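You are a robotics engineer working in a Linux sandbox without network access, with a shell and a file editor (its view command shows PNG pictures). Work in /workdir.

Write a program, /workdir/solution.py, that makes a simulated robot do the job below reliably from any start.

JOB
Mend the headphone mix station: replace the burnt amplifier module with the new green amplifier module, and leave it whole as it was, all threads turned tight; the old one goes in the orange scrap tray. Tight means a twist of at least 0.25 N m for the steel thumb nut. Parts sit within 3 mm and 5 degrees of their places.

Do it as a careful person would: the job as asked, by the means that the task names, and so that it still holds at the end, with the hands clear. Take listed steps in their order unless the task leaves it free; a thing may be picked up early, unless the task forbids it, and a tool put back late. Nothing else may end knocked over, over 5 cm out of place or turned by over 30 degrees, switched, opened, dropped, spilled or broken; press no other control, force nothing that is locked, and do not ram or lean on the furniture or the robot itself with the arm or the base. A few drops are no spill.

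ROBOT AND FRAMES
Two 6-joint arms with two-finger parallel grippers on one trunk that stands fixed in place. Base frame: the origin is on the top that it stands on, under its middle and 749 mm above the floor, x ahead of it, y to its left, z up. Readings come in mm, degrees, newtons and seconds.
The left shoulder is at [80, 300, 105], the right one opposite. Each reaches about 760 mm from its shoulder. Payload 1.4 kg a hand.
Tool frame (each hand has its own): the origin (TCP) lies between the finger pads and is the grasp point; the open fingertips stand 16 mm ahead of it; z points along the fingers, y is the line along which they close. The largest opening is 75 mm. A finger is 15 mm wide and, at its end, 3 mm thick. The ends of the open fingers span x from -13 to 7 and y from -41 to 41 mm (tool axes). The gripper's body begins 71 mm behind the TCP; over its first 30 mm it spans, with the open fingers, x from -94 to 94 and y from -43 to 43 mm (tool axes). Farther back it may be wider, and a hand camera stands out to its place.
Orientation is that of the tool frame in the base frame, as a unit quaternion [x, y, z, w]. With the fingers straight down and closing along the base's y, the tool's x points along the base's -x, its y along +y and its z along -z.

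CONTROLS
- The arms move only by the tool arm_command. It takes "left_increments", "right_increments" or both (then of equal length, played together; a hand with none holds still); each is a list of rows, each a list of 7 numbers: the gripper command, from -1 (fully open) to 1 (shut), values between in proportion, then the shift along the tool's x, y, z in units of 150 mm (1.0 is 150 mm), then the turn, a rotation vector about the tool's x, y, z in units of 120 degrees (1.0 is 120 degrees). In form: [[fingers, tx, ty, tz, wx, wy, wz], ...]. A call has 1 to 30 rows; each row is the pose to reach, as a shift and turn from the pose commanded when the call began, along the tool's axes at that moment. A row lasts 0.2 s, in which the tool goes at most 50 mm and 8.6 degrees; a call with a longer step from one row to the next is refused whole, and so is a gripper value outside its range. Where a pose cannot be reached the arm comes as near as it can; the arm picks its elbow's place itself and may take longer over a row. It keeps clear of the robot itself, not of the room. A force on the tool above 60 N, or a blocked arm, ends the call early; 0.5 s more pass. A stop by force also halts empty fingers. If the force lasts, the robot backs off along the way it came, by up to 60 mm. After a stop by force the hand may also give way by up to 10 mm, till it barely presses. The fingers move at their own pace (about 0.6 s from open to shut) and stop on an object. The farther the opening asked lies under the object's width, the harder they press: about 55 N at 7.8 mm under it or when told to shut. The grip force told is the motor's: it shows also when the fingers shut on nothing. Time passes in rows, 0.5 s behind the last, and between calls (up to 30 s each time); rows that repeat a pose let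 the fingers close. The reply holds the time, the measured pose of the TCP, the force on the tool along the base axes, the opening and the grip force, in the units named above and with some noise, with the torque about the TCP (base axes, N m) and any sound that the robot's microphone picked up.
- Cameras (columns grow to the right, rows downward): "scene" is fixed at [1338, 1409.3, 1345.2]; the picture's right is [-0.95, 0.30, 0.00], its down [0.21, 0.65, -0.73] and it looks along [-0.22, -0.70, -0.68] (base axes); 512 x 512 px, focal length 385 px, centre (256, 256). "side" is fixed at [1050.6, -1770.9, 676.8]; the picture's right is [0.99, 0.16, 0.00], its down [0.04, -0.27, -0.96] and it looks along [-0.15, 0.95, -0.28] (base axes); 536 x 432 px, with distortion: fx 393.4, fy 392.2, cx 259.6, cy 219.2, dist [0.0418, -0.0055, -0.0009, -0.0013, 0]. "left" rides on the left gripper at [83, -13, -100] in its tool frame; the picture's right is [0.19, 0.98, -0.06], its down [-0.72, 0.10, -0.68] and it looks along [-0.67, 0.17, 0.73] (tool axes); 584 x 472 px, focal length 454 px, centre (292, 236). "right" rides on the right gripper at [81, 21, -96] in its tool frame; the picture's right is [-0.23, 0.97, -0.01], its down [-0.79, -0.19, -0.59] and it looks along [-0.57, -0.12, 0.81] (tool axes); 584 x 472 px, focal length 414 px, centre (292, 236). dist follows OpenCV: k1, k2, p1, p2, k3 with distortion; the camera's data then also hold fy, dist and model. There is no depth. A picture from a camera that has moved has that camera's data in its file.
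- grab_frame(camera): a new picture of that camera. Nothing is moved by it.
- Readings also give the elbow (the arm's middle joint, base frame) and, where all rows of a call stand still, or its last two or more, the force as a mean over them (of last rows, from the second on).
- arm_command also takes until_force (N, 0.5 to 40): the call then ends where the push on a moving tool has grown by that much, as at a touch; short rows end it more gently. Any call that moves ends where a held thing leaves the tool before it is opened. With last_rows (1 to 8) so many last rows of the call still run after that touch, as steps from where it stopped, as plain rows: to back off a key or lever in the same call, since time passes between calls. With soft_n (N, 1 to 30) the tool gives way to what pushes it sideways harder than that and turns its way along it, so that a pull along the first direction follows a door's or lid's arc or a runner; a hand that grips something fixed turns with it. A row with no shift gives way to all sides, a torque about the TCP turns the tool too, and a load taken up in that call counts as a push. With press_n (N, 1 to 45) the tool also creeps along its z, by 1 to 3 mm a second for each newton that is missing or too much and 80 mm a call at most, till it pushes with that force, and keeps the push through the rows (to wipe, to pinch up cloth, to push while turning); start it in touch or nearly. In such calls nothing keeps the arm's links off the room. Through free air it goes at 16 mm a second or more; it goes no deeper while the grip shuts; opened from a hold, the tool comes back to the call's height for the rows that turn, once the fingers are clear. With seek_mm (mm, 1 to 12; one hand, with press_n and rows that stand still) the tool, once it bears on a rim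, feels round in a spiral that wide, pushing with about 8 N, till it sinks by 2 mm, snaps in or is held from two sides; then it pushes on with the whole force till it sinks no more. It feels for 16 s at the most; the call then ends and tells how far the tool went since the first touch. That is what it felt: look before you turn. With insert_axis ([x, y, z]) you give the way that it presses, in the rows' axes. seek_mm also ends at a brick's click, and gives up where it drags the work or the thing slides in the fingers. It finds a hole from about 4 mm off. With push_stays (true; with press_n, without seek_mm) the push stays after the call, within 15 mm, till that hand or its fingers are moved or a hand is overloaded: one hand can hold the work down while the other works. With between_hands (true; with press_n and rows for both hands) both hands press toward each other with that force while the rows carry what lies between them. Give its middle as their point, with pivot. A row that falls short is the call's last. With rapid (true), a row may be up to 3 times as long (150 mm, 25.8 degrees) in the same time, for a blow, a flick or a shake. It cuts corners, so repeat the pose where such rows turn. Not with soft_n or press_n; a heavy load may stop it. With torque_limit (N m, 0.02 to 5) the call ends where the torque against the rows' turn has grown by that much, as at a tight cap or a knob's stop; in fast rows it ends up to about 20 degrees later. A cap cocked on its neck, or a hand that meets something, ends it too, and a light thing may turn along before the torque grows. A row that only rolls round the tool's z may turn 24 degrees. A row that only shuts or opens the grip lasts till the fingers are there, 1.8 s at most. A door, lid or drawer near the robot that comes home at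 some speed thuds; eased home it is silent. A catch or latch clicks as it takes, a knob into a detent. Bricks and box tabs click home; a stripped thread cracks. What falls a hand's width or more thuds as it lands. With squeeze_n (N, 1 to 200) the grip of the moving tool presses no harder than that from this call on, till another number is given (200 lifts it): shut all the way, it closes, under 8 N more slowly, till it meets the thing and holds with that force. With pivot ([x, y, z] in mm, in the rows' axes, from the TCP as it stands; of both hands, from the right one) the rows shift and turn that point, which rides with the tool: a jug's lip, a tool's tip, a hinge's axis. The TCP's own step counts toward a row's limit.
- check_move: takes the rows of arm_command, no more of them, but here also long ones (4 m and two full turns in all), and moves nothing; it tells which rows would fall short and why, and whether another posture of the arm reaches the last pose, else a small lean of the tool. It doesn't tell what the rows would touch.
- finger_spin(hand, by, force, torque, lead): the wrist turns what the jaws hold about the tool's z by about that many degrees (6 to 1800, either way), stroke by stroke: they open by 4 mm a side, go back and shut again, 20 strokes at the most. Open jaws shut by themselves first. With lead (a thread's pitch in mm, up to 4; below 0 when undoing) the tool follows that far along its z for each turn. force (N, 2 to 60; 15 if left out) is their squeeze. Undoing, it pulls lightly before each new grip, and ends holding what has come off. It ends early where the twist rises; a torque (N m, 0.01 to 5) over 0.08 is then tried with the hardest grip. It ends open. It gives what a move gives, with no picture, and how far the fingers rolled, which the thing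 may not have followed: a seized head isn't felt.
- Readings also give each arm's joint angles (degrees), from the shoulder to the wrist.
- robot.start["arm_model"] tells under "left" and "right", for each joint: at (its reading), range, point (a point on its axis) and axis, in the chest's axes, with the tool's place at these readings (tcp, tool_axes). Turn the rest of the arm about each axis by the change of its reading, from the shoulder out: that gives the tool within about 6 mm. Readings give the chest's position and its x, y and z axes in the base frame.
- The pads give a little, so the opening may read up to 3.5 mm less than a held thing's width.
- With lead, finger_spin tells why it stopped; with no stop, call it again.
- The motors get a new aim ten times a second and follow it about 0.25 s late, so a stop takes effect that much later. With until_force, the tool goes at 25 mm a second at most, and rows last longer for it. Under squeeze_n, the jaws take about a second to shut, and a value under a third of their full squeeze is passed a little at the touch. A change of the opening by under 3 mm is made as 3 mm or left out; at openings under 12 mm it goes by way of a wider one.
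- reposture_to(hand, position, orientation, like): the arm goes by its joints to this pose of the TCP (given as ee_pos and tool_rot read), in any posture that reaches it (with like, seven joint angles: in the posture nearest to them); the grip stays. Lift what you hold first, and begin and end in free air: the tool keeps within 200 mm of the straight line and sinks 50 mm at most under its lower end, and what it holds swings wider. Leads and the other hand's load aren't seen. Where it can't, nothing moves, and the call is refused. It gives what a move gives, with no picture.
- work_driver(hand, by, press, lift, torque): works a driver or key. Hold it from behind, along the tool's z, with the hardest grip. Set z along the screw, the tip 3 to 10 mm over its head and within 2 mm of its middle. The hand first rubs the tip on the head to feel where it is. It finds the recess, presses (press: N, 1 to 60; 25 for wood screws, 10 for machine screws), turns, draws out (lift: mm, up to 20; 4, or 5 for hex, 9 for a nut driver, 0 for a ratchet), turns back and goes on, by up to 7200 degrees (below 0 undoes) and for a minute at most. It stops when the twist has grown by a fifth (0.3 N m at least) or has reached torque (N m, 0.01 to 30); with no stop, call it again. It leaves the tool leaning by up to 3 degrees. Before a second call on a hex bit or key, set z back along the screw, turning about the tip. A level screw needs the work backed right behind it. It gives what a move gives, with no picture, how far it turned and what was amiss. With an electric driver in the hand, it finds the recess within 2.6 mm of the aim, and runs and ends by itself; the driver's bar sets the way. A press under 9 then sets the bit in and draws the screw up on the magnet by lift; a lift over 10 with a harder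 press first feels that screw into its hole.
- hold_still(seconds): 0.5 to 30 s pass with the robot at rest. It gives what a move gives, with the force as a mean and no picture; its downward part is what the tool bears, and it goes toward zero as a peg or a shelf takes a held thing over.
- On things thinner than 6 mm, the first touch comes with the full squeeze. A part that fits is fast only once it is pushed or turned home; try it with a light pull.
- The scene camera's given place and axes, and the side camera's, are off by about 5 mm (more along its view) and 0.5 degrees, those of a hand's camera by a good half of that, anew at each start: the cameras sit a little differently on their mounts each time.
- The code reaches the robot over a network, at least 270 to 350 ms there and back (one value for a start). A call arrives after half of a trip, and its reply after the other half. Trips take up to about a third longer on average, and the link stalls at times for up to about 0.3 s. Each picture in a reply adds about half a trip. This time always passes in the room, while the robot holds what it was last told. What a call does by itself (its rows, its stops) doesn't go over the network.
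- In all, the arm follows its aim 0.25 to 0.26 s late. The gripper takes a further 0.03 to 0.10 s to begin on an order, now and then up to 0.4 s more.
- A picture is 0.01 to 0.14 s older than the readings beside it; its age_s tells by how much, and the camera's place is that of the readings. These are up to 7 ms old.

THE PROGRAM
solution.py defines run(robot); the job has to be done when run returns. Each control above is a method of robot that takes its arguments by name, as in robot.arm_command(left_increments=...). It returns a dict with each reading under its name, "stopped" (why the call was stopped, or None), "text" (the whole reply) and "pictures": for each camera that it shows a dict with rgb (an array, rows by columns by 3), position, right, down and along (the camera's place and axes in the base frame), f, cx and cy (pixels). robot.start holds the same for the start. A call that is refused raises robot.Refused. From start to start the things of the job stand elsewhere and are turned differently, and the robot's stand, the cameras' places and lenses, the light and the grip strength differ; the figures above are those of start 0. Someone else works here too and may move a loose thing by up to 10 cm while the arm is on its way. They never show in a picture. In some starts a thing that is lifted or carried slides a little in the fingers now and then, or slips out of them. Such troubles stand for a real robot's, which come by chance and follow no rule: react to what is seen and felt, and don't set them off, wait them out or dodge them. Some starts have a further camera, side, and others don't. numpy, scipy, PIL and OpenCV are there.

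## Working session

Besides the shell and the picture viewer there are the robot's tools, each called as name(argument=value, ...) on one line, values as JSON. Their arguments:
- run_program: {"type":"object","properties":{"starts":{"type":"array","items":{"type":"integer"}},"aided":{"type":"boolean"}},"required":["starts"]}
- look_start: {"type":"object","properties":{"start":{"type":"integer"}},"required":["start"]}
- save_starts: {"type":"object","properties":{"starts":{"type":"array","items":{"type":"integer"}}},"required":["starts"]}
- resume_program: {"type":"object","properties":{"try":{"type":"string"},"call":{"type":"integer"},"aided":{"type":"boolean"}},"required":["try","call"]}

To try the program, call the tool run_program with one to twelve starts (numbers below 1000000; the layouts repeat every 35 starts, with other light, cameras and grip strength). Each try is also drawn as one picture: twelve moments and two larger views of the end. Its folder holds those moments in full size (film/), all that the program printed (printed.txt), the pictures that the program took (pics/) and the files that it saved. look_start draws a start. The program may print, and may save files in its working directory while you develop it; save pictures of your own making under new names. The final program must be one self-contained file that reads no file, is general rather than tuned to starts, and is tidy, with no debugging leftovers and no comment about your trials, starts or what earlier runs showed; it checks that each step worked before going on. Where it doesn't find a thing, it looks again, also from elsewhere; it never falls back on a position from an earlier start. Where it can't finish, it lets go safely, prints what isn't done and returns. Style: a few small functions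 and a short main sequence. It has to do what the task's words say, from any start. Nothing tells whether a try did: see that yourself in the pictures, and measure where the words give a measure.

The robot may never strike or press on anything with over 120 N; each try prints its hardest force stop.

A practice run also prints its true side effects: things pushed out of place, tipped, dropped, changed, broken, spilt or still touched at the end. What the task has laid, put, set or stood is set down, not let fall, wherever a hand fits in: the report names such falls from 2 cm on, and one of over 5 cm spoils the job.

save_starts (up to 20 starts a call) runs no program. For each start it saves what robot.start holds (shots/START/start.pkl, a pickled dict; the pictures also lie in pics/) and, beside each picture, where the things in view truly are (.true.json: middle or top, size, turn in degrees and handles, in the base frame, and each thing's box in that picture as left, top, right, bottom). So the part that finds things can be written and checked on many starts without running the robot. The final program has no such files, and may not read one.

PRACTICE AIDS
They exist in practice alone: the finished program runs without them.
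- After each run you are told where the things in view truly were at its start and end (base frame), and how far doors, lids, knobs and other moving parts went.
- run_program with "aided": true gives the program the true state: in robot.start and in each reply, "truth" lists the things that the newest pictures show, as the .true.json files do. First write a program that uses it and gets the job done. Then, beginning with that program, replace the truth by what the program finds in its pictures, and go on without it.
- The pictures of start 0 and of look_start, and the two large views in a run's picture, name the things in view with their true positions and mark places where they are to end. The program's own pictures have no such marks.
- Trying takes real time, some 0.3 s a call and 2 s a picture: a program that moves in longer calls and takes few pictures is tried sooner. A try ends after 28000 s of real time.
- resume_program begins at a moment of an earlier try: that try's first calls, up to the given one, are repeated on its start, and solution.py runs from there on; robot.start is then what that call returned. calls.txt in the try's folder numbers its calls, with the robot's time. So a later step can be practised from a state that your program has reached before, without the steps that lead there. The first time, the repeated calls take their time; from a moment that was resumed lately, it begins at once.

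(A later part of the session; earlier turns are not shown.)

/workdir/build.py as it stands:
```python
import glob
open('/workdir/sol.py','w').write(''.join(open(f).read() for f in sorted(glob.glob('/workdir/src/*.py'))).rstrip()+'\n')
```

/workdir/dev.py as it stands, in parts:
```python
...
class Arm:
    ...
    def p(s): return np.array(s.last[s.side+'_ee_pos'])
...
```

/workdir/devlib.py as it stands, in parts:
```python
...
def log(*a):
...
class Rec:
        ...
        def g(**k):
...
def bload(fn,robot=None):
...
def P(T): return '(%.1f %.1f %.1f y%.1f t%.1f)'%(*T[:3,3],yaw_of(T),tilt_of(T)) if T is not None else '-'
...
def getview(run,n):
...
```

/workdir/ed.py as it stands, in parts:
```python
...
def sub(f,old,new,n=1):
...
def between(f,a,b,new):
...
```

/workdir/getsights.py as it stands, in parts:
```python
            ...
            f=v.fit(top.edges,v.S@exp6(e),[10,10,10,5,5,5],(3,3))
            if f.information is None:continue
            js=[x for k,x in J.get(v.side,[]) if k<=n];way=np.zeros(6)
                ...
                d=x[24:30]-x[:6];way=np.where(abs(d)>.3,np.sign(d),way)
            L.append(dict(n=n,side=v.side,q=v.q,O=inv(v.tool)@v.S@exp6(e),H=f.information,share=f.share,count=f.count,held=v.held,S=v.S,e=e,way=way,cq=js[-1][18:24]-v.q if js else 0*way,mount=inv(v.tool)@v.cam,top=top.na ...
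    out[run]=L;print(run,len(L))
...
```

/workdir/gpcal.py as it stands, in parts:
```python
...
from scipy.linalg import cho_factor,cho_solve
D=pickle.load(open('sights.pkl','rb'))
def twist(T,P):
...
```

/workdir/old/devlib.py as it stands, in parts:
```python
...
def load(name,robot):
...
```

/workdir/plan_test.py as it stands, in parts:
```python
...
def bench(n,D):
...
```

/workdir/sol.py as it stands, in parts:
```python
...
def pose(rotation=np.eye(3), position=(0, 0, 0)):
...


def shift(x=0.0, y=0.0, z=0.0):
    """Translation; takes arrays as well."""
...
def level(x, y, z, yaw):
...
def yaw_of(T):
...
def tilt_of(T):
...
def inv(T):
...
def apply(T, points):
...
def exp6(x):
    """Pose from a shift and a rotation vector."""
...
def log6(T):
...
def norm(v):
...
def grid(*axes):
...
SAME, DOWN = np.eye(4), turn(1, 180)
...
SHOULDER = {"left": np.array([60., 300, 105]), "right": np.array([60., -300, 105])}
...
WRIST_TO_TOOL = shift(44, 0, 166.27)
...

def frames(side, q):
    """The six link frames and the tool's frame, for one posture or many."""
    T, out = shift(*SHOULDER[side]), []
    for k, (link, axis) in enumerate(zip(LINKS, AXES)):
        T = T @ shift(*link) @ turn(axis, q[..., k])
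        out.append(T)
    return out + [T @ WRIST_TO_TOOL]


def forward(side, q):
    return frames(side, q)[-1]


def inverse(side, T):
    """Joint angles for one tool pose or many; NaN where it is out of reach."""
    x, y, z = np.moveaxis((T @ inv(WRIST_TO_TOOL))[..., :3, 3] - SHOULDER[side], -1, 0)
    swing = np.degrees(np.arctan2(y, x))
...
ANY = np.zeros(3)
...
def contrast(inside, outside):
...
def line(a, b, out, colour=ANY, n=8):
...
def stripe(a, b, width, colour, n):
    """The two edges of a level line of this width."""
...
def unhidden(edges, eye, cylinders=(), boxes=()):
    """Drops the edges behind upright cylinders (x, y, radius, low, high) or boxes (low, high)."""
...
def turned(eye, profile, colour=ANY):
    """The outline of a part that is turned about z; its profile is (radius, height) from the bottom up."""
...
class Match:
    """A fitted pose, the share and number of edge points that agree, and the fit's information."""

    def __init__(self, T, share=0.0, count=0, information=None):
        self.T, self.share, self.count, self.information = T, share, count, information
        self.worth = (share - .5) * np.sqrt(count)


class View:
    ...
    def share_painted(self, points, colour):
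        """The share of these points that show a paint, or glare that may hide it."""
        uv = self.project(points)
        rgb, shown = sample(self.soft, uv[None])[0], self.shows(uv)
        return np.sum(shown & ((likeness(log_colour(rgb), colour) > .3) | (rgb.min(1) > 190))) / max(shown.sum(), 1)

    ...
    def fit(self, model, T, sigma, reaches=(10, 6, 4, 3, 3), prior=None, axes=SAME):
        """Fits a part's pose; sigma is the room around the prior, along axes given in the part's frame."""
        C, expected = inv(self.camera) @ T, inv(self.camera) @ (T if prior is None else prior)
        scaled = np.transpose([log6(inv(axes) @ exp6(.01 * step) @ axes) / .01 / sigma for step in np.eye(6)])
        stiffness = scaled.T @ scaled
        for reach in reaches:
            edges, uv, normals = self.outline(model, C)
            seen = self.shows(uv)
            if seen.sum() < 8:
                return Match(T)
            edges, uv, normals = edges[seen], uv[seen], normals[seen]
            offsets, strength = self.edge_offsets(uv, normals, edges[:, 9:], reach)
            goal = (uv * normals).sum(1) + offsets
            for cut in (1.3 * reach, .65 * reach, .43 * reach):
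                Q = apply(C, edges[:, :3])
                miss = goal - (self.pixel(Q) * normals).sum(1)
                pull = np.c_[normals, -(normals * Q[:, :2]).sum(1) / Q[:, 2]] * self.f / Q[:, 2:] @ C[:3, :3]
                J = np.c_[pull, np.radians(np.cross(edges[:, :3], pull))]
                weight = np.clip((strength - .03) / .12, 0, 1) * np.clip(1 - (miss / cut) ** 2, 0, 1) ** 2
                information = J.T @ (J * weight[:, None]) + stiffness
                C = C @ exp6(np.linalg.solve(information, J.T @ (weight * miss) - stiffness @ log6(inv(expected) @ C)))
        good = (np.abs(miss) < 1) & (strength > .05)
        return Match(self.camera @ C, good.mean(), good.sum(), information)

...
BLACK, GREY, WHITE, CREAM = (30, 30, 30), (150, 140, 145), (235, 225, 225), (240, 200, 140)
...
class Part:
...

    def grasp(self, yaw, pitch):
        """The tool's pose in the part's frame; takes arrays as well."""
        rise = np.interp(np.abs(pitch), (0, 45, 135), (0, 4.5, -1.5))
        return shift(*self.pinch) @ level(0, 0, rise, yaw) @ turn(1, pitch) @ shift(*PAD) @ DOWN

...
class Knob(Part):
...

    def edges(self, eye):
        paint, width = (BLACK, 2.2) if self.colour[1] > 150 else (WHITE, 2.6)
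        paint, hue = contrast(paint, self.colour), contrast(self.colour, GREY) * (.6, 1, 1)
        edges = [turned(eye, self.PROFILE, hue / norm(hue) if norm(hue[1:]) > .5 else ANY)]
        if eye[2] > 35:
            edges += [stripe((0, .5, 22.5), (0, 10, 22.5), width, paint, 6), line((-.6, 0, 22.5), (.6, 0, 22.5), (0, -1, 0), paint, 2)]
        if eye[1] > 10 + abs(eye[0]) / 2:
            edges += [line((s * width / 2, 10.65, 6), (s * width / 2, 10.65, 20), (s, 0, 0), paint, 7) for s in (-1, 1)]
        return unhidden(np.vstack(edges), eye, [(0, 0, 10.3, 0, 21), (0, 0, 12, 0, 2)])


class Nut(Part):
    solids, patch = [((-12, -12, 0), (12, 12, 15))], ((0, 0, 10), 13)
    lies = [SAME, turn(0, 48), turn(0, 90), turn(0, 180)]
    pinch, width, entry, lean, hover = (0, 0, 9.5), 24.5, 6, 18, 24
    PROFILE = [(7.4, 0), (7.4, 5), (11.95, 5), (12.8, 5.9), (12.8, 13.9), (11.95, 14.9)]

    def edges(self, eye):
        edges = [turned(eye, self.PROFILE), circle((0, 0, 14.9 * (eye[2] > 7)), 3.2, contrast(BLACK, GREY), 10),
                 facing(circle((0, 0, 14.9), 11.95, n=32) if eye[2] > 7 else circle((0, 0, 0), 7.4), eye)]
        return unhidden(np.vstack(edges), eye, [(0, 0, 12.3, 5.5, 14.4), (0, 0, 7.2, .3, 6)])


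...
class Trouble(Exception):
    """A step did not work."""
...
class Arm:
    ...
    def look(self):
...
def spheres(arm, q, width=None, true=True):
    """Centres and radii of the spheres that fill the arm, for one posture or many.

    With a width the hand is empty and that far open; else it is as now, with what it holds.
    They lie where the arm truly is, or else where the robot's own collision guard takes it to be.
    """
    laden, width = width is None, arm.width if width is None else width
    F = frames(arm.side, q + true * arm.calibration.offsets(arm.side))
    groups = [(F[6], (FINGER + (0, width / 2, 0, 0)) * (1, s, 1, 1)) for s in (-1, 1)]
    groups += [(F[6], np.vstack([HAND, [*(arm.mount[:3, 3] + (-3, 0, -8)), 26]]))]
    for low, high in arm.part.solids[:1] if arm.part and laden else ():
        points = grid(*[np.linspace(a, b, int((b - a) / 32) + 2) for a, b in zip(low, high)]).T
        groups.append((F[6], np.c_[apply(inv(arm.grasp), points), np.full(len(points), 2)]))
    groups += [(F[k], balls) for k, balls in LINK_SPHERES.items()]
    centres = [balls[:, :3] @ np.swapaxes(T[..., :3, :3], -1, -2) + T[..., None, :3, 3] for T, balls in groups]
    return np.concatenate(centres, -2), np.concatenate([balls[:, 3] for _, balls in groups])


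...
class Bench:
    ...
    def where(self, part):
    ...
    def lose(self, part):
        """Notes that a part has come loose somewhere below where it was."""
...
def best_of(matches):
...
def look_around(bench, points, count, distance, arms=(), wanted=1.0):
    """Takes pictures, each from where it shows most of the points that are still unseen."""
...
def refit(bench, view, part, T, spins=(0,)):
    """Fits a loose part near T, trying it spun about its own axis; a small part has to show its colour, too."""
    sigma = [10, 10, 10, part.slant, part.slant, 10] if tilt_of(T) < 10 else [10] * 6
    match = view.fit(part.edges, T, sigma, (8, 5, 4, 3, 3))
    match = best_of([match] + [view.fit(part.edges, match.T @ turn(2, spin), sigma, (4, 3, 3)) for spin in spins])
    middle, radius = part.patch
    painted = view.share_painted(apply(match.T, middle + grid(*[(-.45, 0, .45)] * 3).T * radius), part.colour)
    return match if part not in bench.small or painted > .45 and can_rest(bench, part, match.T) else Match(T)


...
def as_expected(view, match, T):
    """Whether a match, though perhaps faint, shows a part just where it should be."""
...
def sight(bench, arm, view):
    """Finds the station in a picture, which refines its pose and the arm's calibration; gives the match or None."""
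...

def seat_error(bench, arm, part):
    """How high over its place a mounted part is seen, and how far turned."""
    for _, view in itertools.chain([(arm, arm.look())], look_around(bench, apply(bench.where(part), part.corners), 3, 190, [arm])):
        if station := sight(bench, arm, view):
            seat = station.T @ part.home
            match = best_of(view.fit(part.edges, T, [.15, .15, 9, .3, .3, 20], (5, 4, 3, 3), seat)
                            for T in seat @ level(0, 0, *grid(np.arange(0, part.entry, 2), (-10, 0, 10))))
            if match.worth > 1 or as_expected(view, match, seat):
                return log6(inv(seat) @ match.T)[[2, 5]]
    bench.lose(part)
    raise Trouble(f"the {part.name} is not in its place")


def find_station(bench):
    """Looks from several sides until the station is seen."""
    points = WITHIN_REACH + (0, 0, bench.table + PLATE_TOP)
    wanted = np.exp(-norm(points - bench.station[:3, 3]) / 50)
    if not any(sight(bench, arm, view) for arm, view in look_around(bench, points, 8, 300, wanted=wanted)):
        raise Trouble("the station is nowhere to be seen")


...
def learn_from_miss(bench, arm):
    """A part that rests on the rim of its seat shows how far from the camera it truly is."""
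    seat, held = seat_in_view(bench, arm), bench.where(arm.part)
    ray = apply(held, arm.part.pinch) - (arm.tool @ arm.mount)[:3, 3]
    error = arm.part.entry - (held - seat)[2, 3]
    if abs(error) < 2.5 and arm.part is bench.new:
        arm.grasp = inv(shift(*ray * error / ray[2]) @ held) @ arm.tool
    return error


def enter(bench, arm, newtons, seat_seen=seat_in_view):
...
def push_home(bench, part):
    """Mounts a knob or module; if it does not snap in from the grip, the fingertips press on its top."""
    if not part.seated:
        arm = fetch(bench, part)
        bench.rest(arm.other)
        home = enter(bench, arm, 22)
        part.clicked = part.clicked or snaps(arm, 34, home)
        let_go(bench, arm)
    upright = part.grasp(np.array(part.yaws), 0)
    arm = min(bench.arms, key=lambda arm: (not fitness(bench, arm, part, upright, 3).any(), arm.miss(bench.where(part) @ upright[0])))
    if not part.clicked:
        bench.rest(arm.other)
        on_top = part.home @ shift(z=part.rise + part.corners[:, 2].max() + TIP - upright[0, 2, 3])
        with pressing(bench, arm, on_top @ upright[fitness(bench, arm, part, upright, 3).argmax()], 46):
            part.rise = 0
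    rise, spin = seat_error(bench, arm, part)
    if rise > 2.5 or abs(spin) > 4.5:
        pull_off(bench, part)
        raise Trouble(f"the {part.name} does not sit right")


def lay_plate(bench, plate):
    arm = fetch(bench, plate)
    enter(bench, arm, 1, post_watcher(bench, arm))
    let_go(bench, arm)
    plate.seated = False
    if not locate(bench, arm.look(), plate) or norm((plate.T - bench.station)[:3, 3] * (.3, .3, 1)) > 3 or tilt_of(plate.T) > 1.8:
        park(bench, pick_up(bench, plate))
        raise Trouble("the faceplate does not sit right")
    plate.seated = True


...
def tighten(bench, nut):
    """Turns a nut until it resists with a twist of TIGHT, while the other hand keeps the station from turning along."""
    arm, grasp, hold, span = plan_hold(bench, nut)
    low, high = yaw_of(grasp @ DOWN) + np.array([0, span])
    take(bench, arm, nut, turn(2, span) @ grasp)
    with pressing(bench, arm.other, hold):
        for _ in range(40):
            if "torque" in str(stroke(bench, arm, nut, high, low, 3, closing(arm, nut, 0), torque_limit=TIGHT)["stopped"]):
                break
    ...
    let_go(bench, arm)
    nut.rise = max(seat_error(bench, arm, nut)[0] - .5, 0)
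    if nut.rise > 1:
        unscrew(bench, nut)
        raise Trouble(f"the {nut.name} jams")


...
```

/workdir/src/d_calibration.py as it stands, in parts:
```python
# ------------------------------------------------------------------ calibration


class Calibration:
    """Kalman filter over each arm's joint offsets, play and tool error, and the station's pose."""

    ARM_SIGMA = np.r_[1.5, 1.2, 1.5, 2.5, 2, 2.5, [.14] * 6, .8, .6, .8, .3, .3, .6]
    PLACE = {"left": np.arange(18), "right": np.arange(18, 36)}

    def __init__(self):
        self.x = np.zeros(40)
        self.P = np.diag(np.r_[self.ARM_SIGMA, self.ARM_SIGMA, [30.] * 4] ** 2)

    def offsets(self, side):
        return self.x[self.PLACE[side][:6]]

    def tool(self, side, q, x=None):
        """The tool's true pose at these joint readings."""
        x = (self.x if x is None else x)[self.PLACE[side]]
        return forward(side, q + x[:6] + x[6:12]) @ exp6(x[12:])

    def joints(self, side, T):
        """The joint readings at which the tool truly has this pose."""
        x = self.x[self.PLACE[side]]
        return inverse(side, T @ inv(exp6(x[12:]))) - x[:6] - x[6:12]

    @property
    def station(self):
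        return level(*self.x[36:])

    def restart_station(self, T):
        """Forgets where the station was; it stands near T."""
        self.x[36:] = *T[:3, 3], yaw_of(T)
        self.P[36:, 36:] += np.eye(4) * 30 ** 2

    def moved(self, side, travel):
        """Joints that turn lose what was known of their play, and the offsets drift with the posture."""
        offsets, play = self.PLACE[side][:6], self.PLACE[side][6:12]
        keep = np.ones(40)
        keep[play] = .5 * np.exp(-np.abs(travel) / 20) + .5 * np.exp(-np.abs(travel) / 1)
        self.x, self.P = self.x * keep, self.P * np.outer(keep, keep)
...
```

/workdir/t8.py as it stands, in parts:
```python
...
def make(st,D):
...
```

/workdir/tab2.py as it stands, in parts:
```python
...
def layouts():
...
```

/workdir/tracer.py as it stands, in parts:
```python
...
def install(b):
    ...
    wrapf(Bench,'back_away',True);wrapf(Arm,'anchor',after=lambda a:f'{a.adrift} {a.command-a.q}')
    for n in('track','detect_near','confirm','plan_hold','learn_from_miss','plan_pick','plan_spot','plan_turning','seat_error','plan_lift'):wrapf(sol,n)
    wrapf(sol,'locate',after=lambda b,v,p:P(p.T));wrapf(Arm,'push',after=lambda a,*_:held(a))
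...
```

View /workdir/v/m1.png

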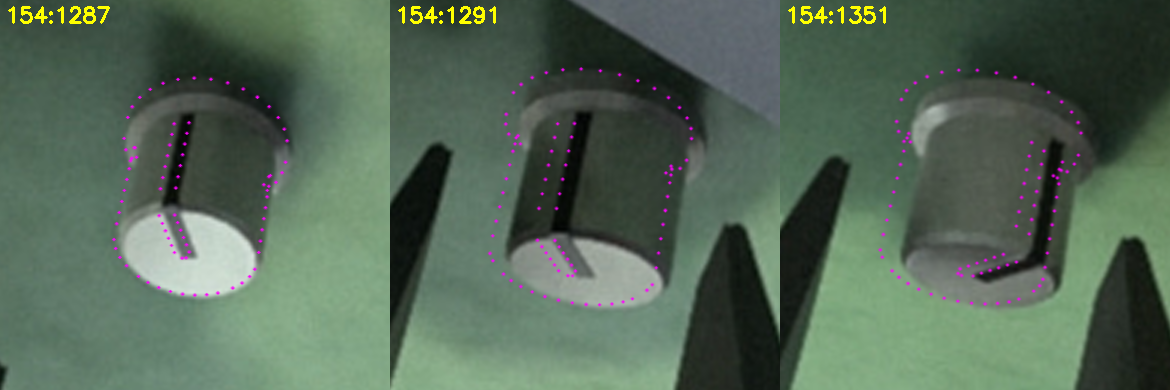

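```bash
cd /workdir && cp -r src old/src_ctx9 && cat ed.py && cat > x.py <<'E'
from ed import *
sub('a','''def frames(side, q):
    """The six link frames and the tool's frame, for one posture or many."""
    T, out = shift(*SHOULDER[side]), []''','''def frames(side, q, mounting=SAME):
    """The six link frames and the tool's frame, for one posture or many."""
    T, out = shift(*SHOULDER[side]) @ mounting, []''')
sub('a','''def forward(side, q):
    return frames(side, q)[-1]


def inverse(side, T):
    """Joint angles for one tool pose or many; NaN where it is out of reach."""
    x, y, z = np.moveaxis((T @ inv(WRIST_TO_TOOL))[..., :3, 3] - SHOULDER[side], -1, 0)''','''def forward(side, q, mounting=SAME):
    return frames(side, q, mounting)[-1]


def inverse(side, T, mounting=SAME):
    """Joint angles for one tool pose or many; NaN where it is out of reach."""
    T = inv(shift(*SHOULDER[side]) @ mounting) @ T
    x, y, z = np.moveaxis((T @ inv(WRIST_TO_TOOL))[..., :3, 3], -1, 0)''')
open('src/d_calibration.py','w').write('''# ------------------------------------------------------------------ calibration


class Calibration:
    """Kalman filter over each arm's joint offsets, play, tool error and mounting error, and the station's pose."""

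    ARM_SIGMA = np.array([[1.5, 1.2, 1.5, 2.5, 2, 2.5], [.12] * 6, [.8, .6, .8, .25, .25, .6], [3, 3, 3, .45, .7, .01]])
    PLACE = dict(zip(SHOULDER, np.arange(48).reshape(2, 4, 6)))

    def __init__(self):
        self.x = np.zeros(52)
        self.P = np.diag(np.append([self.ARM_SIGMA] * 2, [30.] * 4) ** 2)

    def offsets(self, side):
        return self.x[self.PLACE[side][0]]

    def mounting(self, side):
        return exp6(self.x[self.PLACE[side][3]])

    def tool(self, side, q, x=None):
        """The tool's true pose at these joint readings."""
        offsets, play, tool, mounting = (self.x if x is None else x)[self.PLACE[side]]
        return forward(side, q + offsets + play, exp6(mounting)) @ exp6(tool)

    def joints(self, side, T):
        """The joint readings at which the tool truly has this pose."""
        offsets, play, tool, mounting = self.x[self.PLACE[side]]
        return inverse(side, T @ inv(exp6(tool)), exp6(mounting)) - offsets - play

    @property
    def station(self):
        return level(*self.x[-4:])

    def restart_station(self, T):
        """Forgets where the station was; it stands near T."""
        self.x[-4:] = *T[:3, 3], yaw_of(T)
        self.P[-4:, -4:] += np.eye(4) * 30 ** 2

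    def moved(self, side, travel):
        """Joints that turn lose what was known of their play, and the offsets drift with the posture."""
        offsets, play = self.PLACE[side][:2]
        keep = np.ones_like(self.x)
        keep[play] = .5 * np.exp(-np.abs(travel) / 20) + .5 * np.exp(-np.abs(travel) / 1)
        self.x, self.P = self.x * keep, self.P * np.outer(keep, keep)
        self.P[play, play] += (1 - keep[play] ** 2) * self.ARM_SIGMA[1] ** 2
        self.P[offsets, offsets] += 1e-4 * np.abs(travel)

    def update(self, side, q, match):
        """Takes in a sighting of the station."""
        in_tool = inv(self.tool(side, q)) @ match.T
        self.moved(side, np.full(6, .3))

        def miss(x):
            return log6(inv(self.tool(side, q, x) @ in_tool) @ level(*x[-4:]))
        noise = match.covariance + np.diag(np.square([.1, .1, .15, .08, .08, .06]))
        self.P[-4:, -4:] += np.diag(np.square([.15, .15, 0, .04]))
        x, H = self.x, np.zeros((6, len(self.x)))
        for first in (True, False):
            error = miss(x)
            for k in np.append(self.PLACE[side], range(-4, 0)):
                H[:, k] = (miss(x + .01 * np.eye(len(x))[k]) - error) / .01
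            if first and error @ np.linalg.solve(H @ self.P @ H.T + noise, error) > 25:
                self.P[-4:, -4:] += np.diag(np.square([norm(error[:2]), norm(error[:2]), 0, error[5]]))
            gain = self.P @ H.T @ np.linalg.inv(H @ self.P @ H.T + noise)
            x = self.x - gain @ (error + H @ (self.x - x))
        self.x, self.P = x, self.P - gain @ H @ self.P
        self.P = (self.P + self.P.T) / 2


''')
sub('b','''    """A fitted pose, the share and number of edge points that agree, and the fit's information."""

    def __init__(self, T, share=0.0, count=0, information=None):
        self.T, self.share, self.count, self.information = T, share, count, information''','''    """A fitted pose, the share and number of edge points that agree, and the pose's covariance."""

    def __init__(self, T, share=0.0, count=0, covariance=1e4 * np.eye(6)):
        self.T, self.share, self.count, self.covariance = T, share, count, covariance''')
sub('b','good.sum(), information)','good.sum(), np.linalg.inv(information))')
sub('b','colour) > .3) | (rgb','colour) > .2) | (rgb')
sub('e','''    F = frames(arm.side, q + true * arm.calibration.offsets(arm.side))''','''    F = frames(arm.side, q + true * arm.calibration.offsets(arm.side), arm.calibration.mounting(arm.side) if true else SAME)''')
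E
python x.py; python build.py; cat > kf.py <<'E'
"replays the logged sightings through the present Calibration"
from devlib import *
import inspect
D=pickle.load(open('sights.pkl','rb'))
def replay(C,show=False):
    E=[];J=[]
    for run,L in D.items():
        if len(L)<50 or '44' in run:continue
        c=C();c.restart_station(L[0]['S']);last={}
        for i,s in enumerate(L):
            d=s['q']-last.get(s['side'],s['q']);last[s['side']]=s['q'];jump=abs(d).max()>20;c.moved(s['side'],d*(1.8 if jump else 1.2))
            T=c.tool(s['side'],s['q'])@s['O'];e=log6(inv(c.station)@T)
            if i>7:E.append(e);J.append(jump)
            c.update(s['side'],s['q'],Match(T,1,1,np.linalg.inv(s['H'])))
            if show and i in(7,len(L)-1):print(run,P(c.station),c.x[18:23],c.x[42:47])
    E=np.array(E);Ej=E[J];return f'rms {np.sqrt((E**2).mean(0))} med {np.median(abs(E),0)} jump {np.sqrt((Ej**2).mean(0))} med {np.median(abs(Ej),0)} z {np.percentile(abs(Ej[:,2]),[90,99,100])}'
def variant(*subs):
    src=inspect.getsource(Calibration);g=dict(vars(sol))
    for a,b in subs:assert a in src;src=src.replace(a,b)
    exec(src,g);print(subs,'\n  ',replay(g['Calibration']),flush=True)
print(replay(Calibration,True))
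variant(('3, 3, 3, .45, .7','.01,.01,.01,.01,.01'))
variant(('1e-4','3e-5'));variant(('1e-4','2e-4'));variant(('[.12]','[.08]'));variant(('[.12] * 6','[.12,.06,.06,.15,.15,.06]'));variant(('[.12] * 6','[.12,.06,.06,.15,.15,.06]'),('1e-4','3e-5'))
E
OMP_NUM_THREADS=1 python kf.py
```

```text
"small editing helpers"
def sub(f,old,new,n=1):
    f='/workdir/src/'+[x for x in __import__('os').listdir('/workdir/src') if x.startswith(f)][0]
    s=open(f).read();assert old in s,old[:60];assert n!=1 or s.count(old)==1,('many',old[:60]);open(f,'w').write(s.replace(old,new))
def between(f,a,b,new):
    f='/workdir/src/'+[x for x in __import__('os').listdir('/workdir/src') if x.startswith(f)][0]
    s=open(f).read();i=s.index(a);j=s.index(b,i+1) if b else len(s);open(f,'w').write(s[:i]+new+s[j:])
runs/047_start61 (337.8 -38.2 44.0 y23.8 t0.0) [ 0.81  1.09  0.3   0.31 -0.39] [-0.75 -1.08 -0.31 -0.54 -0.26]
runs/047_start61 (351.5 -42.5 44.2 y26.6 t0.0) [ 0.77  1.16 -0.33  0.48 -0.31] [-0.71 -1.14  0.32 -0.09 -0.35]
runs/047_start71 (300.7 -198.4 40.7 y-93.8 t0.0) [-0.14 -1.02  1.72  0.24 -0.77] [ 0.07  1.03 -1.71 -0.1  -1.01]
runs/047_start71 (302.8 -199.7 36.2 y-93.9 t0.0) [-0.1   0.46 -0.68  0.43 -0.87] [ 0.03 -0.45  0.71  0.12 -1.4 ]
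runs/047_start84 (410.1 -24.2 36.3 y53.5 t0.0) [-1.38  0.5  -0.3  -0.12 -0.14] [ 1.27 -0.4   0.23 -0.32 -0.02]
runs/047_start84 (409.3 -25.2 35.3 y53.5 t0.0) [-1.84  1.98  0.88 -0.09 -0.41] [ 1.74 -1.87 -0.94 -0.57 -0.2 ]
runs/047_start9 (284.5 -216.3 40.4 y-74.7 t0.0) [-0.66  1.63  1.16  0.01 -0.47] [ 0.61 -1.53 -1.28 -0.27 -0.37]
runs/047_start9 (282.4 -217.8 37.0 y-74.0 t0.0) [-0.73  2.68  1.12  0.32 -0.38] [ 0.68 -2.58 -1.22 -0.36 -0.61]
runs/049_start119 (410.2 -25.3 35.3 y52.9 t0.0) [-1.27  0.85  1.08  0.22 -0.06] [ 1.23 -0.83 -1.07 -0.47 -0.43]
runs/049_start119 (408.4 -25.4 36.5 y55.7 t0.0) [-1.29  1.95  0.58  0.08 -0.26] [ 1.26 -1.93 -0.57 -0.82  0.  ]
runs/049_start48 (178.2 31.2 41.3 y94.6 t0.0) [ 1.27 -0.46 -0.15  0.1  -0.54] [-1.36  0.38  0.15  0.01 -0.81]
runs/049_start48 (172.9 37.9 39.2 y91.6 t0.0) [ 1.33 -0.06 -0.77  0.29 -0.64] [-1.4  -0.02  0.78 -0.39 -0.84]
runs/049_start96 (336.3 -40.9 45.2 y23.8 t0.0) [ 0.73 -0.65  0.25  0.24 -0.5 ] [-0.67  0.62 -0.23 -0.04 -0.55]
runs/049_start96 (336.5 -40.2 43.6 y23.8 t0.0) [ 0.75  0.23  0.07  0.51 -0.2 ] [-0.69 -0.26 -0.04 -0.34 -0.14]
runs/050_start131 (336.1 -39.8 43.8 y23.7 t0.0) [ 1.05  0.58  0.27  0.32 -0.42] [-1.06 -0.74 -0.22 -0.16 -0.22]
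runs/050_start131 (337.8 -29.0 44.0 y24.9 t0.0) [ 1.12  0.17 -0.58  0.49 -0.38] [-1.14 -0.33  0.63 -0.4  -0.04]
runs/050_start154 (409.7 -25.2 37.7 y53.0 t0.0) [-1.26 -0.37 -0.77 -0.02 -0.3 ] [ 1.15  0.37  0.72 -0.07 -0.19]
runs/050_start154 (411.7 -26.8 35.6 y51.4 t0.0) [-1.31  1.61  1.39  0.1  -0.23] [ 1.2  -1.61 -1.42 -0.81  0.07]
runs/050_start43 (287.8 -10.8 39.5 y111.7 t0.0) [-1.03  3.11 -0.19  0.21 -0.46] [ 1.04 -3.12  0.19 -0.38 -0.33]
runs/050_start43 (286.6 -10.4 39.6 y111.6 t0.0) [-0.9   4.15 -0.74  0.43 -0.71] [ 0.91 -4.17  0.74 -0.46 -0.39]
runs/050_start79 (284.4 -215.3 42.2 y-74.8 t0.0) [-0.61  0.34  0.29  0.11 -0.34] [ 0.64 -0.22 -0.36 -0.19 -0.4 ]
runs/050_start79 (289.4 -220.7 36.5 y-74.7 t0.0) [-0.83  2.85  0.75  0.96 -0.11] [ 0.86 -2.72 -0.79 -0.23 -0.68]
rms [0.89 0.87 0.57 0.18 0.17 0.31] med [0.36 0.41 0.26 0.09 0.08 0.1 ] jump [1.24 1.12 0.93 0.26 0.23 0.28] med [0.62 0.66 0.45 0.16 0.12 0.15] z [1.32 3.18 6.2 ]
(('3, 3, 3, .45, .7', '.01,.01,.01,.01,.01'),) 
   rms [0.94 0.94 0.77 0.2  0.19 0.32] med [0.39 0.42 0.29 0.09 0.09 0.1 ] jump [1.37 1.34 1.4  0.31 0.29 0.3 ] med [0.78 0.75 0.75 0.17 0.16 0.18] z [2.27 3.62 8.11]
(('1e-4', '3e-5'),) 
   rms [0.88 0.85 0.56 0.18 0.17 0.31] med [0.36 0.41 0.25 0.09 0.08 0.1 ] jump [1.22 1.07 0.9  0.26 0.22 0.26] med [0.59 0.65 0.44 0.15 0.13 0.14] z [1.2  3.07 6.47]
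(('1e-4', '2e-4'),) 
   rms [0.89 0.87 0.58 0.18 0.17 0.31] med [0.36 0.42 0.27 0.09 0.08 0.1 ] jump [1.24 1.14 0.96 0.26 0.23 0.28] med [0.66 0.69 0.46 0.16 0.13 0.14] z [1.38 3.2  6.07]
(('[.12]', '[.08]'),) 
   rms [0.9  0.86 0.58 0.18 0.17 0.31] med [0.35 0.4  0.26 0.09 0.08 0.1 ] jump [1.26 1.1  0.93 0.26 0.23 0.26] med [0.63 0.64 0.47 0.15 0.13 0.14] z [1.33 3.22 6.32]
(('[.12] * 6', '[.12,.06,.06,.15,.15,.06]'),) 
   rms [0.89 0.87 0.55 0.18 0.16 0.31] med [0.36 0.42 0.25 0.09 0.08 0.1 ] jump [1.23 1.1  0.89 0.26 0.22 0.27] med [0.58 0.63 0.43 0.16 0.13 0.15] z [1.18 3.15 5.76]
(('[.12] * 6', '[.12,.06,.06,.15,.15,.06]'), ('1e-4', '3e-5')) 
   rms [0.88 0.86 0.54 0.18 0.16 0.31] med [0.36 0.42 0.24 0.09 0.08 0.1 ] jump [1.21 1.07 0.85 0.26 0.22 0.26] med [0.58 0.62 0.43 0.16 0.13 0.14] z [1.15 3.06 5.92]
```

```bash
cd /workdir && cat > x.py <<'E'
from ed import *
sub('d','''np.array([[1.5, 1.2, 1.5, 2.5, 2, 2.5], [.12] * 6, [.8, .6, .8, .25, .25, .6], [3, 3, 3, .45, .7, .01]])''','''np.array([[1.5, 1.2, 1.5, 2.5, 2, 2.5], [.13, .08, .08, .16, .16, .08],
                          [.8, .6, .8, .25, .25, .6], [3, 3, 3, .5, .7, .01]])''')
sub('d','1e-4 * np.abs(travel)','5e-5 * np.abs(travel)')
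sub('c','''    def grasp(self, yaw, pitch):''','''    def marks(self, eye):
        """The edges that tell best how the part is turned."""
        return self.edges(eye)

    def grasp(self, yaw, pitch):''')
between('c','''    def edges(self, eye):
        paint, width = (BLACK, 2.2)''','''class Nut''','''    @property
    def pointer(self):
        """The width and contrast of the line on the knob."""
        width, paint = (2.2, BLACK) if self.colour[1] > 150 else (2.6, WHITE)
        return width, contrast(paint, self.colour)

    def marks(self, eye):
        return stripe((0, 1, 22.5), (0, 9.5, 22.5), *self.pointer, 16)

    def edges(self, eye):
        (width, paint), hue = self.pointer, contrast(self.colour, GREY) * (.6, 1, 1)
        edges = [turned(eye, self.PROFILE, hue / norm(hue) if norm(hue[1:]) > .5 else ANY)]
        if eye[2] > 35:
            edges += [stripe((0, .5, 22.5), (0, 10, 22.5), width, paint, 6), line((-.6, 0, 22.5), (.6, 0, 22.5), (0, -1, 0), paint, 2)]
        if eye[1] > 10 + abs(eye[0]) / 2:
            edges += [line((s * width / 2, 10.65, 6), (s * width / 2, 10.65, 20), (s, 0, 0), paint, 7) for s in (-1, 1)]
        return unhidden(np.vstack(edges), eye, [(0, 0, 10.3, 0, 21), (0, 0, 12, 0, 2)])


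''')
sub('g','painted > .45','painted > .4')
between('g','def seat_error','def find_station','''def seat_error(view, part, seat):
    """How high over its seat a part is seen and how far turned, and the weights of these two; None if it is not seen."""
    match = best_of(view.fit(part.edges, T, [.4, .4, 9, .3, .3, 20], (5, 4, 3, 3), seat)
                    for T in seat @ level(0, 0, *grid(np.arange(0, part.entry, 2), (-10, 0, 10))))
    if match.worth > 1 or as_expected(view, match, seat):
        marks = view.fit(part.marks, match.T, [1, 1, .01, .01, .01, 10], (4, 3, 3))
        return [(match.T - seat)[2, 3], yaw_of(inv(seat) @ marks.T)], [1 / match.covariance[2, 2], 1 / marks.covariance[5, 5]]


def sits_right(bench, arm, part, high, turned_by=180):
    """Tells whether a mounted part is within these limits of its place; in doubt it looks from several sides."""
    sightings = []
    for _, view in itertools.chain([(arm, arm.look())], look_around(bench, apply(bench.where(part), part.corners), 3, 190, [arm])):
        if (station := sight(bench, arm, view)) and (error := seat_error(view, part, station.T @ part.home)):
            sightings.append(error)
            errors, weights = zip(*sightings)
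            rise, spin = np.average(errors, 0, weights)
            if rise < high and abs(spin) < turned_by:
                return True
    if not sightings:
        bench.lose(part)
        raise Trouble(f"the {part.name} is not in its place")
    return False


''')
sub('i','''    rise, spin = seat_error(bench, arm, part)
    if rise > 2.5 or abs(spin) > 4.5:
''','''    if not sits_right(bench, arm, part, 2 + part.clicked, 3.5):
''')
sub('i','''    nut.rise = max(seat_error(bench, arm, nut)[0] - .5, 0)
    if nut.rise > 1:
''','''    nut.rise = 0
    if not sits_right(bench, arm, nut, 1.8):
''')
sub('i','''norm((plate.T - bench.station)[:3, 3] * (.3, .3, 1)) > 3 or tilt_of(plate.T) > 1.8''','''norm((plate.T - bench.station)[:3, 3]) > 10 or tilt_of(plate.T) > 1.5''')
sub('i','''    return error

''','''
''')
E
python x.py; python build.py; sed -i 's/f.information is None/f.count==0/; s/H=f.information/H=np.linalg.inv(f.covariance)/' getsights.py; grep -n "information\|PLACE\|36:" *.py | grep -v "^sol.py\|^cal\|^x.py\|^gp" | head -20; cat fake.py t9.py
```

```text
fitmod.py:27:    m=v.fit(make(p),T,[10,10,10,10,10,10]);print(np.sqrt(np.diag(np.linalg.inv(m.information))));ims.append(crop(v,make(p),T))
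fitsmall.py:33:        m=v.fit(make(p0),v.slide(make(p0),T,40)[1],[10,10,10,.5,.5,10],(8,5,4,3,3));Ts.append(m.T);print(name,round(m.share,2),m.count,log6(inv(T)@m.T),np.sqrt(np.diag(np.linalg.inv(m.information))))
fp.py:9:    b.calibration.x[36:]=*v.S[:3,3],yaw_of(v.S)
t9.py:6:    for a in b.arms:a.lag[:,1]=.05;a.learn_lag=lambda *a:0;b.calibration.x[Calibration.PLACE[a.side][:6]]=eval(os.environ.get('OFF','0'))
"an offline stand-in for the robot: follows commands exactly, shows the start's pictures"
from devlib import *
class Fake:
    Refused=RuntimeError
    def __init__(s,n):
        s.start=pickle.load(open(f'/workdir/shots/{n}/start.pkl','rb'));s.r=dict(s.start,stopped=None,text='t:');s.rows=0
        s.T={k:pose(Rotation.from_quat(s.start[k+'_tool_rot']).as_matrix(),s.start[k+'_ee_pos']) for k in SHOULDER}
        s.m={k:inv(s.T[k])@camera_pose(s.start['pictures'][k]) for k in SHOULDER}
    def arm_command(s,**k):
        for side in SHOULDER:
            if side+'_increments' in k:
                r=np.array(k[side+'_increments']);s.rows+=len(r)+4;r=r[-1];s.T[side]=T=s.T[side]@exp6(np.r_[r[1:4]*150,r[4:]*120])
                s.r[side+'_ee_pos']=T[:3,3];s.r[side+'_tool_rot']=Rotation.from_matrix(T[:3,:3]).as_quat();s.r[side+'_width']=(1-r[0])*37.5;m=1 if side=='right' else -1;s.r[side+'_joint angles']=np.insert(inverse(side,T)*(m,1,1,1,m,m)+(0,0,0,0,90,0),2,0)
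        return dict(s.r,t=s.rows*.2)
    def check_move(s,**k):s.rows+=2;return dict(text='t:',stopped=None)
    def grab_frame(s,camera):
        C=s.T[camera]@s.m[camera]
        return dict(text='',pictures={camera:dict(s.start['pictures'][camera],position=C[:3,3],right=C[:3,0],down=C[:3,1],along=C[:3,2])})
    def reposture_to(s,hand,position,orientation,like):
        s.T[hand]=pose(Rotation.from_quat(orientation).as_matrix(),position)
        return s.arm_command(**{hand+'_increments':[[1-s.r[hand+'_width']/37.5]+[0]*6]})
"offline dry run of the job's logic: perfect arms, no pictures"
from t8 import *
import tracer,devlib
def dry(st,D):
    b=make(st,D);rec=b.arms[0].robot;F=rec._r
    for a in b.arms:a.lag[:,1]=.05;a.learn_lag=lambda *a:0;b.calibration.x[Calibration.PLACE[a.side][:6]]=eval(os.environ.get('OFF','0'))
    X,Y=CHART[...,0],CHART[...,1];A=b.tray.T[1,3]>0
    b.top=(X<(470 if A else 520))&(abs(Y)<640);b.bare=b.top&((X>130)|(abs(Y)>420))&(norm(CHART-b.tray.T[:3,3])>120)&(norm(CHART-b.new.T[:3,3])>50)
    for c in((150,-590),(50,535)) if A else((290,340),):b.bare&=np.hypot(X-c[0],Y-c[1])>120
    b.admit(b.case,190);b.bare&=X<b.front;b.top&=X<b.front;b.admit(b.tray,150);b.admit(b.new,112)
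    sol.survey=lambda b:None;sol.sight=lambda b,a,v:Match(b.station,1,99);sol.locate=lambda b,v,p:True;b.tray.astray=b.new.astray=False;sol.check_hand=lambda *a,**k:None;sol.seat_error=lambda *a:(0,0)
    class V:chart=lambda s,h:(np.zeros(CHART.shape),np.zeros(X.shape,bool));fit=lambda s,e,T,*a,**k:Match(T,1,99);slide=lambda s,e,T,r:(0,T)
    def look(a):F.rows+=2;rec.count+=1;return V()
    Arm.look=look;sol.comes_off=lambda a:a.part.rise>5.99
    for a in b.arms:a.table_hue=0
    def cmd(**k):
        r=Fake.arm_command(F,**k);r['text']='t: pop snap';r['stopped']='torque' if k.get('torque_limit',0)>.3 else None
        for a in b.arms:
            T=b.calibration.tool(a.side,inverse(a.side,F.T[a.side]))
            for p in b.small+[b.plate]:
                if a.part is p or (b.where(p) is not None and not(p is b.old and b.plate.seated) and norm(apply(b.where(p),p.pinch)-apply(T,(0,0,11)))<9):F.r[a.side+'_width']=r[a.side+'_width']=max(r[a.side+'_width'],p.width-1)
        return r
    F.arm_command=cmd
    def sd(b,a,T):a.straight(T@a.grasp);let_go(b,a)
    def rh(b,a,p,pl):
        r=rate_holds(b,a,p,pl)
        if len(pl)==1 and p in b.nuts:out.append('(%s%.2f)'%(a.side[0],max(r[0][0],-9)))
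        return r
    def pt(*a):
        r=plan_turning(*a);out.append('<%s p%.0f %d>'%(r[0].side[0],r[1],r[3]-r[2]));return r
    sol.plan_turning=pt;sol.rate_holds=rh;sol.set_down=sd;out=[];t=time.time()
    for k,(text,step,*args) in enumerate(sol.steps(b)):
        t0=rec.t
        try:step(b,*args);out.append('%.0f'%(rec.t-t0))
        except Trouble as e:out.append(f'[{text}: {e}]');break
    print(st,*out,'total %.0f cpu %.0f'%(rec.t,time.time()-t),flush=True);return b
if __name__=='__main__':
    L=layouts();os.chdir('/tmp')
    for st in map(int,sys.argv[1:]):dry(st,L[st])
```

```bash
cd /workdir && sed -i 's/Calibration.PLACE\[a.side\]\[:6\]/Calibration.PLACE[a.side][0]/; s/sol.seat_error=lambda \*a:(0,0)/sol.sits_right=lambda *a:True/' t9.py && sed -i "s/'plan_turning','seat_error','plan_lift'/'plan_turning','seat_error','sits_right','plan_lift'/" tracer.py && grep -n "36" t8.py | head -3; cat > x.py <<'E'
from devlib import *
import re
D=pickle.load(open('sights.pkl','rb'));b=bload('runs/050_start43/ck01.pkl')
for run,L in D.items():
    out=[]
    for l in open(run+'/log.txt'):
        if m:=re.match(r' *(\d+) seat_error +\w+ (.*?) =',l):
            s=[s for s in L if s['n']==int(m[1])]
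            if not s:continue
            s=s[0];v=getview(run,s['n']);p=next(p for p in b.parts if p.name==m[2]);e=seat_error(v,p,v.tool@s['O']@p.home)
            out.append(p.name[:2]+(':%.1f(%.1f),%.1f(%.1f)'%(e[0][0],e[1][0]**-.5,e[0][1],e[1][1]**-.5) if e else ':None'))
    print(run[5:],*out)
E
OMP_NUM_THREADS=1 python x.py
```

```text
045_start2
045_start26
045_start3
045_start9
047_start61 ne:1.7(0.4),0.6(0.4) le:-0.9(0.5),2.0(10.0)
047_start71 ne:0.6(0.4),0.1(0.3) le:-0.2(0.6),1.0(3.2) ri:-1.1(0.7),-0.5(9.8) re:-0.9(0.5),-0.2(1.4) ye:-0.8(0.5),-0.7(1.5) gr:-0.5(0.5),0.4(1.4) bl:-0.2(0.5),1.0(1.5) wh:-0.7(0.6),-0.8(1.5)
047_start84 ne:0.5(0.4),1.2(0.3)
047_start9 ne:0.5(0.4),-0.5(0.4) le:0.2(0.6),6.6(3.2)
049_start119 ne:0.4(0.3),0.8(0.4) le:-1.0(0.6),-2.1(2.9) ri:-0.9(0.5),-3.9(10.0) re:-0.0(0.5),-0.7(1.8) ye:-0.2(0.6),-1.2(1.8) gr:-0.3(0.4),-1.4(2.0) bl:-0.3(0.3),-0.1(2.0) wh:0.1(0.3),-1.1(1.3)
049_start44 ne:1.4(0.4),-0.4(0.3) le:-0.6(0.6),0.1(5.3) ri:-1.3(0.5),14.9(2.9) re:-0.8(0.5),-0.2(1.5) ye:-0.6(0.6),-2.4(1.4) gr:-0.3(0.5),-2.9(1.5) bl:-0.5(0.5),-0.5(1.3) wh:-2.4(1.5),-0.1(1.6)
049_start48 ne:0.7(0.4),-0.5(0.4) le:0.6(0.6),3.1(2.8) ri:0.0(0.6),-1.2(1.9) re:-0.2(0.5),-0.7(1.5) ye:0.5(0.5),0.1(1.7) gr:0.2(0.5),-1.3(1.9) bl:0.0(0.5),-0.1(1.6) wh:-0.1(0.5),-0.2(1.7)
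049_start96
050_start131 ne:1.3(0.4),0.5(0.4) le:0.8(0.6),-9.7(1.6) ri:-1.4(0.5),0.7(10.0) re:0.4(0.5),-0.2(1.4) ye:-0.8(0.5),-0.5(1.4) gr:-0.1(0.5),-0.4(1.4) bl:-0.1(0.5),0.2(1.4) wh:-0.3(0.4),-1.1(1.7)
050_start154 ne:0.5(0.4),0.4(0.4) le:0.4(0.6),-8.1(1.7) ri:-0.9(0.5),-1.8(10.0) re:-0.0(0.5),-1.0(1.6) ye:0.0(0.5),-0.1(1.6) gr:0.3(0.4),-3.9(1.8) bl:0.3(0.3),-4.3(2.3) bl:-0.2(0.3),0.5(1.6) wh:0.0(0.3),-0.2(2.1)
050_start43 ne:1.2(0.4),0.6(0.3)
050_start79 ne:1.5(0.3),0.7(0.3) le:-0.1(0.7),2.2(9.9) ri:3.3(1.7),-0.1(2.7) ri:-1.3(0.5),-1.8(10.0) re:1.4(0.5),0.6(1.6) ye:-1.8(0.6),0.1(1.8) gr:-1.2(0.5),-0.1(1.7) bl:-1.4(0.6),0.1(1.7) wh:-1.9(0.6),1.1(1.8)
```

```bash
cd /workdir && (OMP_NUM_THREADS=1 python t9.py 3 & OMP_NUM_THREADS=1 python t9.py 7; wait); python - <<'E'
import sys;sys.path.insert(0,'/workdir')
from t8 import *
L=layouts()
for k,D in sorted(L.items()):
    b=make(k,D);print(k%35,P(b.station),'tray',b.tray.T[:2,3].round(),'new',P(b.new.T))
E
```

```text
7 0 56 49 55 50 51 (r0.82) (l0.72) <r p0 210> 159 (r1.00) <r p0 210> 152 28 60 33 51 <r p0 210> (r0.85) (l0.72) 184 <r p0 210> (r1.00) 169 42 31 35 33 34 total 1275 cpu 74
3 0 52 55 52 55 51 (r1.00) <r p0 210> 152 (r0.81) (l1.00) <r p0 210> 152 31 89 39 174 <r p-0 210> (r1.00) 166 <r p0 210> (r0.81) (l1.00) 163 50 32 35 34 32 total 1413 cpu 80
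0 (244.0 -215.0 34.0 y85.0 t0.0) tray [218. 227.] new (336.0 318.0 0.0 y138.0 t0.0)
1 (301.0 -195.0 35.0 y-93.0 t0.0) tray [ 206. -527.] new (19.0 -542.1 -2.2 y157.0 t40.0)
2 (261.0 -26.0 42.0 y89.0 t0.0) tray [218. 222.] new (408.0 167.0 -1.0 y72.0 t0.0)
3 (295.0 -134.0 37.0 y121.0 t0.0) tray [256. 215.] new (396.0 252.0 3.0 y-133.0 t0.0)
4 (327.0 -43.0 37.0 y89.0 t0.0) tray [237. 220.] new (362.0 171.0 -6.0 y97.0 t0.0)
5 (339.0 -200.0 40.0 y58.0 t0.0) tray [295. 280.] new (424.0 338.0 -3.0 y-111.0 t0.0)
6 (236.0 -84.0 36.0 y125.0 t0.0) tray [227. 240.] new (381.0 285.0 2.0 y14.0 t0.0)
7 (234.0 -207.0 39.0 y-100.0 t0.0) tray [ 215. -442.] new (98.0 -580.0 -4.0 y-177.0 t0.0)
8 (289.0 -7.0 37.0 y113.0 t0.0) tray [274. 225.] new (432.0 220.0 3.0 y58.0 t0.0)
9 (279.0 -213.0 36.0 y-74.0 t0.0) tray [ 172. -488.] new (32.7 -466.9 1.8 y89.0 t21.0)
10 (222.0 -127.0 37.0 y-61.0 t0.0) tray [ 219. -557.] new (140.0 -596.0 3.0 y-54.0 t0.0)
11 (301.0 -166.0 36.0 y-136.0 t0.0) tray [ 175. -571.] new (111.1 -542.8 2.8 y-74.0 t21.0)
12 (353.0 22.0 39.0 y75.0 t0.0) tray [277. 242.] new (458.5 224.5 -3.2 y-144.0 t21.0)
13 (169.0 25.0 36.0 y93.0 t0.0) tray [255. 286.] new (332.0 313.0 2.0 y40.0 t0.0)
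15 (218.0 -105.0 37.0 y54.0 t0.0) tray [324. 285.] new (462.0 218.0 3.0 y140.0 t0.0)
16 (373.0 98.0 37.0 y97.0 t0.0) tray [285. 385.] new (421.0 309.0 3.0 y63.0 t0.0)
17 (339.0 34.0 36.0 y44.0 t0.0) tray [248. 278.] new (384.0 312.0 2.0 y-95.0 t0.0)
18 (322.0 -180.0 34.0 y78.0 t0.0) tray [198. 199.] new (286.7 335.9 -8.2 y163.0 t21.0)
19 (203.0 -107.0 41.0 y92.0 t0.0) tray [210. 237.] new (337.0 286.0 7.0 y16.0 t0.0)
20 (279.0 -217.0 34.0 y-53.0 t0.0) tray [ 156. -486.] new (83.8 -526.3 -0.2 y-140.0 t21.0)
21 (220.0 16.0 37.0 y70.0 t0.0) tray [215. 257.] new (352.0 240.0 3.0 y-105.0 t0.0)
22 (345.0 -164.0 34.0 y49.0 t0.0) tray [360. 211.] new (479.0 233.0 0.0 y-128.0 t0.0)
23 (247.0 -193.0 41.0 y-103.0 t0.0) tray [ 268. -525.] new (48.7 -606.1 -1.2 y91.0 t21.0)
24 (291.0 -98.0 41.0 y-22.0 t0.0) tray [ 165. -577.] new (38.0 -502.0 7.0 y128.0 t0.0)
25 (192.0 -7.0 42.0 y101.0 t0.0) tray [307. 224.] new (419.0 303.0 -1.0 y-13.0 t0.0)
26 (343.0 -46.0 41.0 y23.0 t0.0) tray [279. 329.] new (394.0 331.0 7.0 y-6.0 t0.0)
27 (339.0 -16.0 35.0 y88.0 t0.0) tray [276. 342.] new (452.0 258.0 -8.0 y91.0 t0.0)
28 (240.0 -113.0 38.0 y26.0 t0.0) tray [273. 270.] new (354.0 258.0 6.0 y-89.0 t0.0)
29 (213.0 -89.0 42.0 y-179.0 t0.0) tray [252. 254.] new (326.0 299.0 8.0 y137.0 t0.0)
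30 (207.0 -13.0 41.0 y21.0 t0.0) tray [227. 233.] new (382.0 188.0 7.0 y-79.0 t0.0)
31 (316.0 -1.0 43.0 y132.0 t0.0) tray [287. 245.] new (349.0 314.0 9.0 y178.0 t0.0)
32 (263.0 -39.0 41.0 y20.0 t0.0) tray [272. 239.] new (381.0 265.0 7.0 y-9.0 t0.0)
33 (201.0 -33.0 42.0 y-147.0 t0.0) tray [ 248. -474.] new (96.6 -493.0 9.0 y22.0 t5.0)
34 (324.0 -1.0 36.0 y84.0 t0.0) tray [223. 211.] new (300.0 256.0 2.0 y116.0 t0.0)
0 (244.0 -215.0 34.0 y85.0 t0.0) tray [218. 227.] new (336.0 318.0 0.0 y138.0 t0.0)
1 (301.0 -195.0 35.0 y-93.0 t0.0) tray [ 206. -527.] new (18.5 -516.9 7.0 y-22.0 t90.0)
14 (403.0 -17.0 35.0 y55.0 t0.0) tray [270. 219.] new (426.1 356.0 1.8 y-134.0 t21.0)
```

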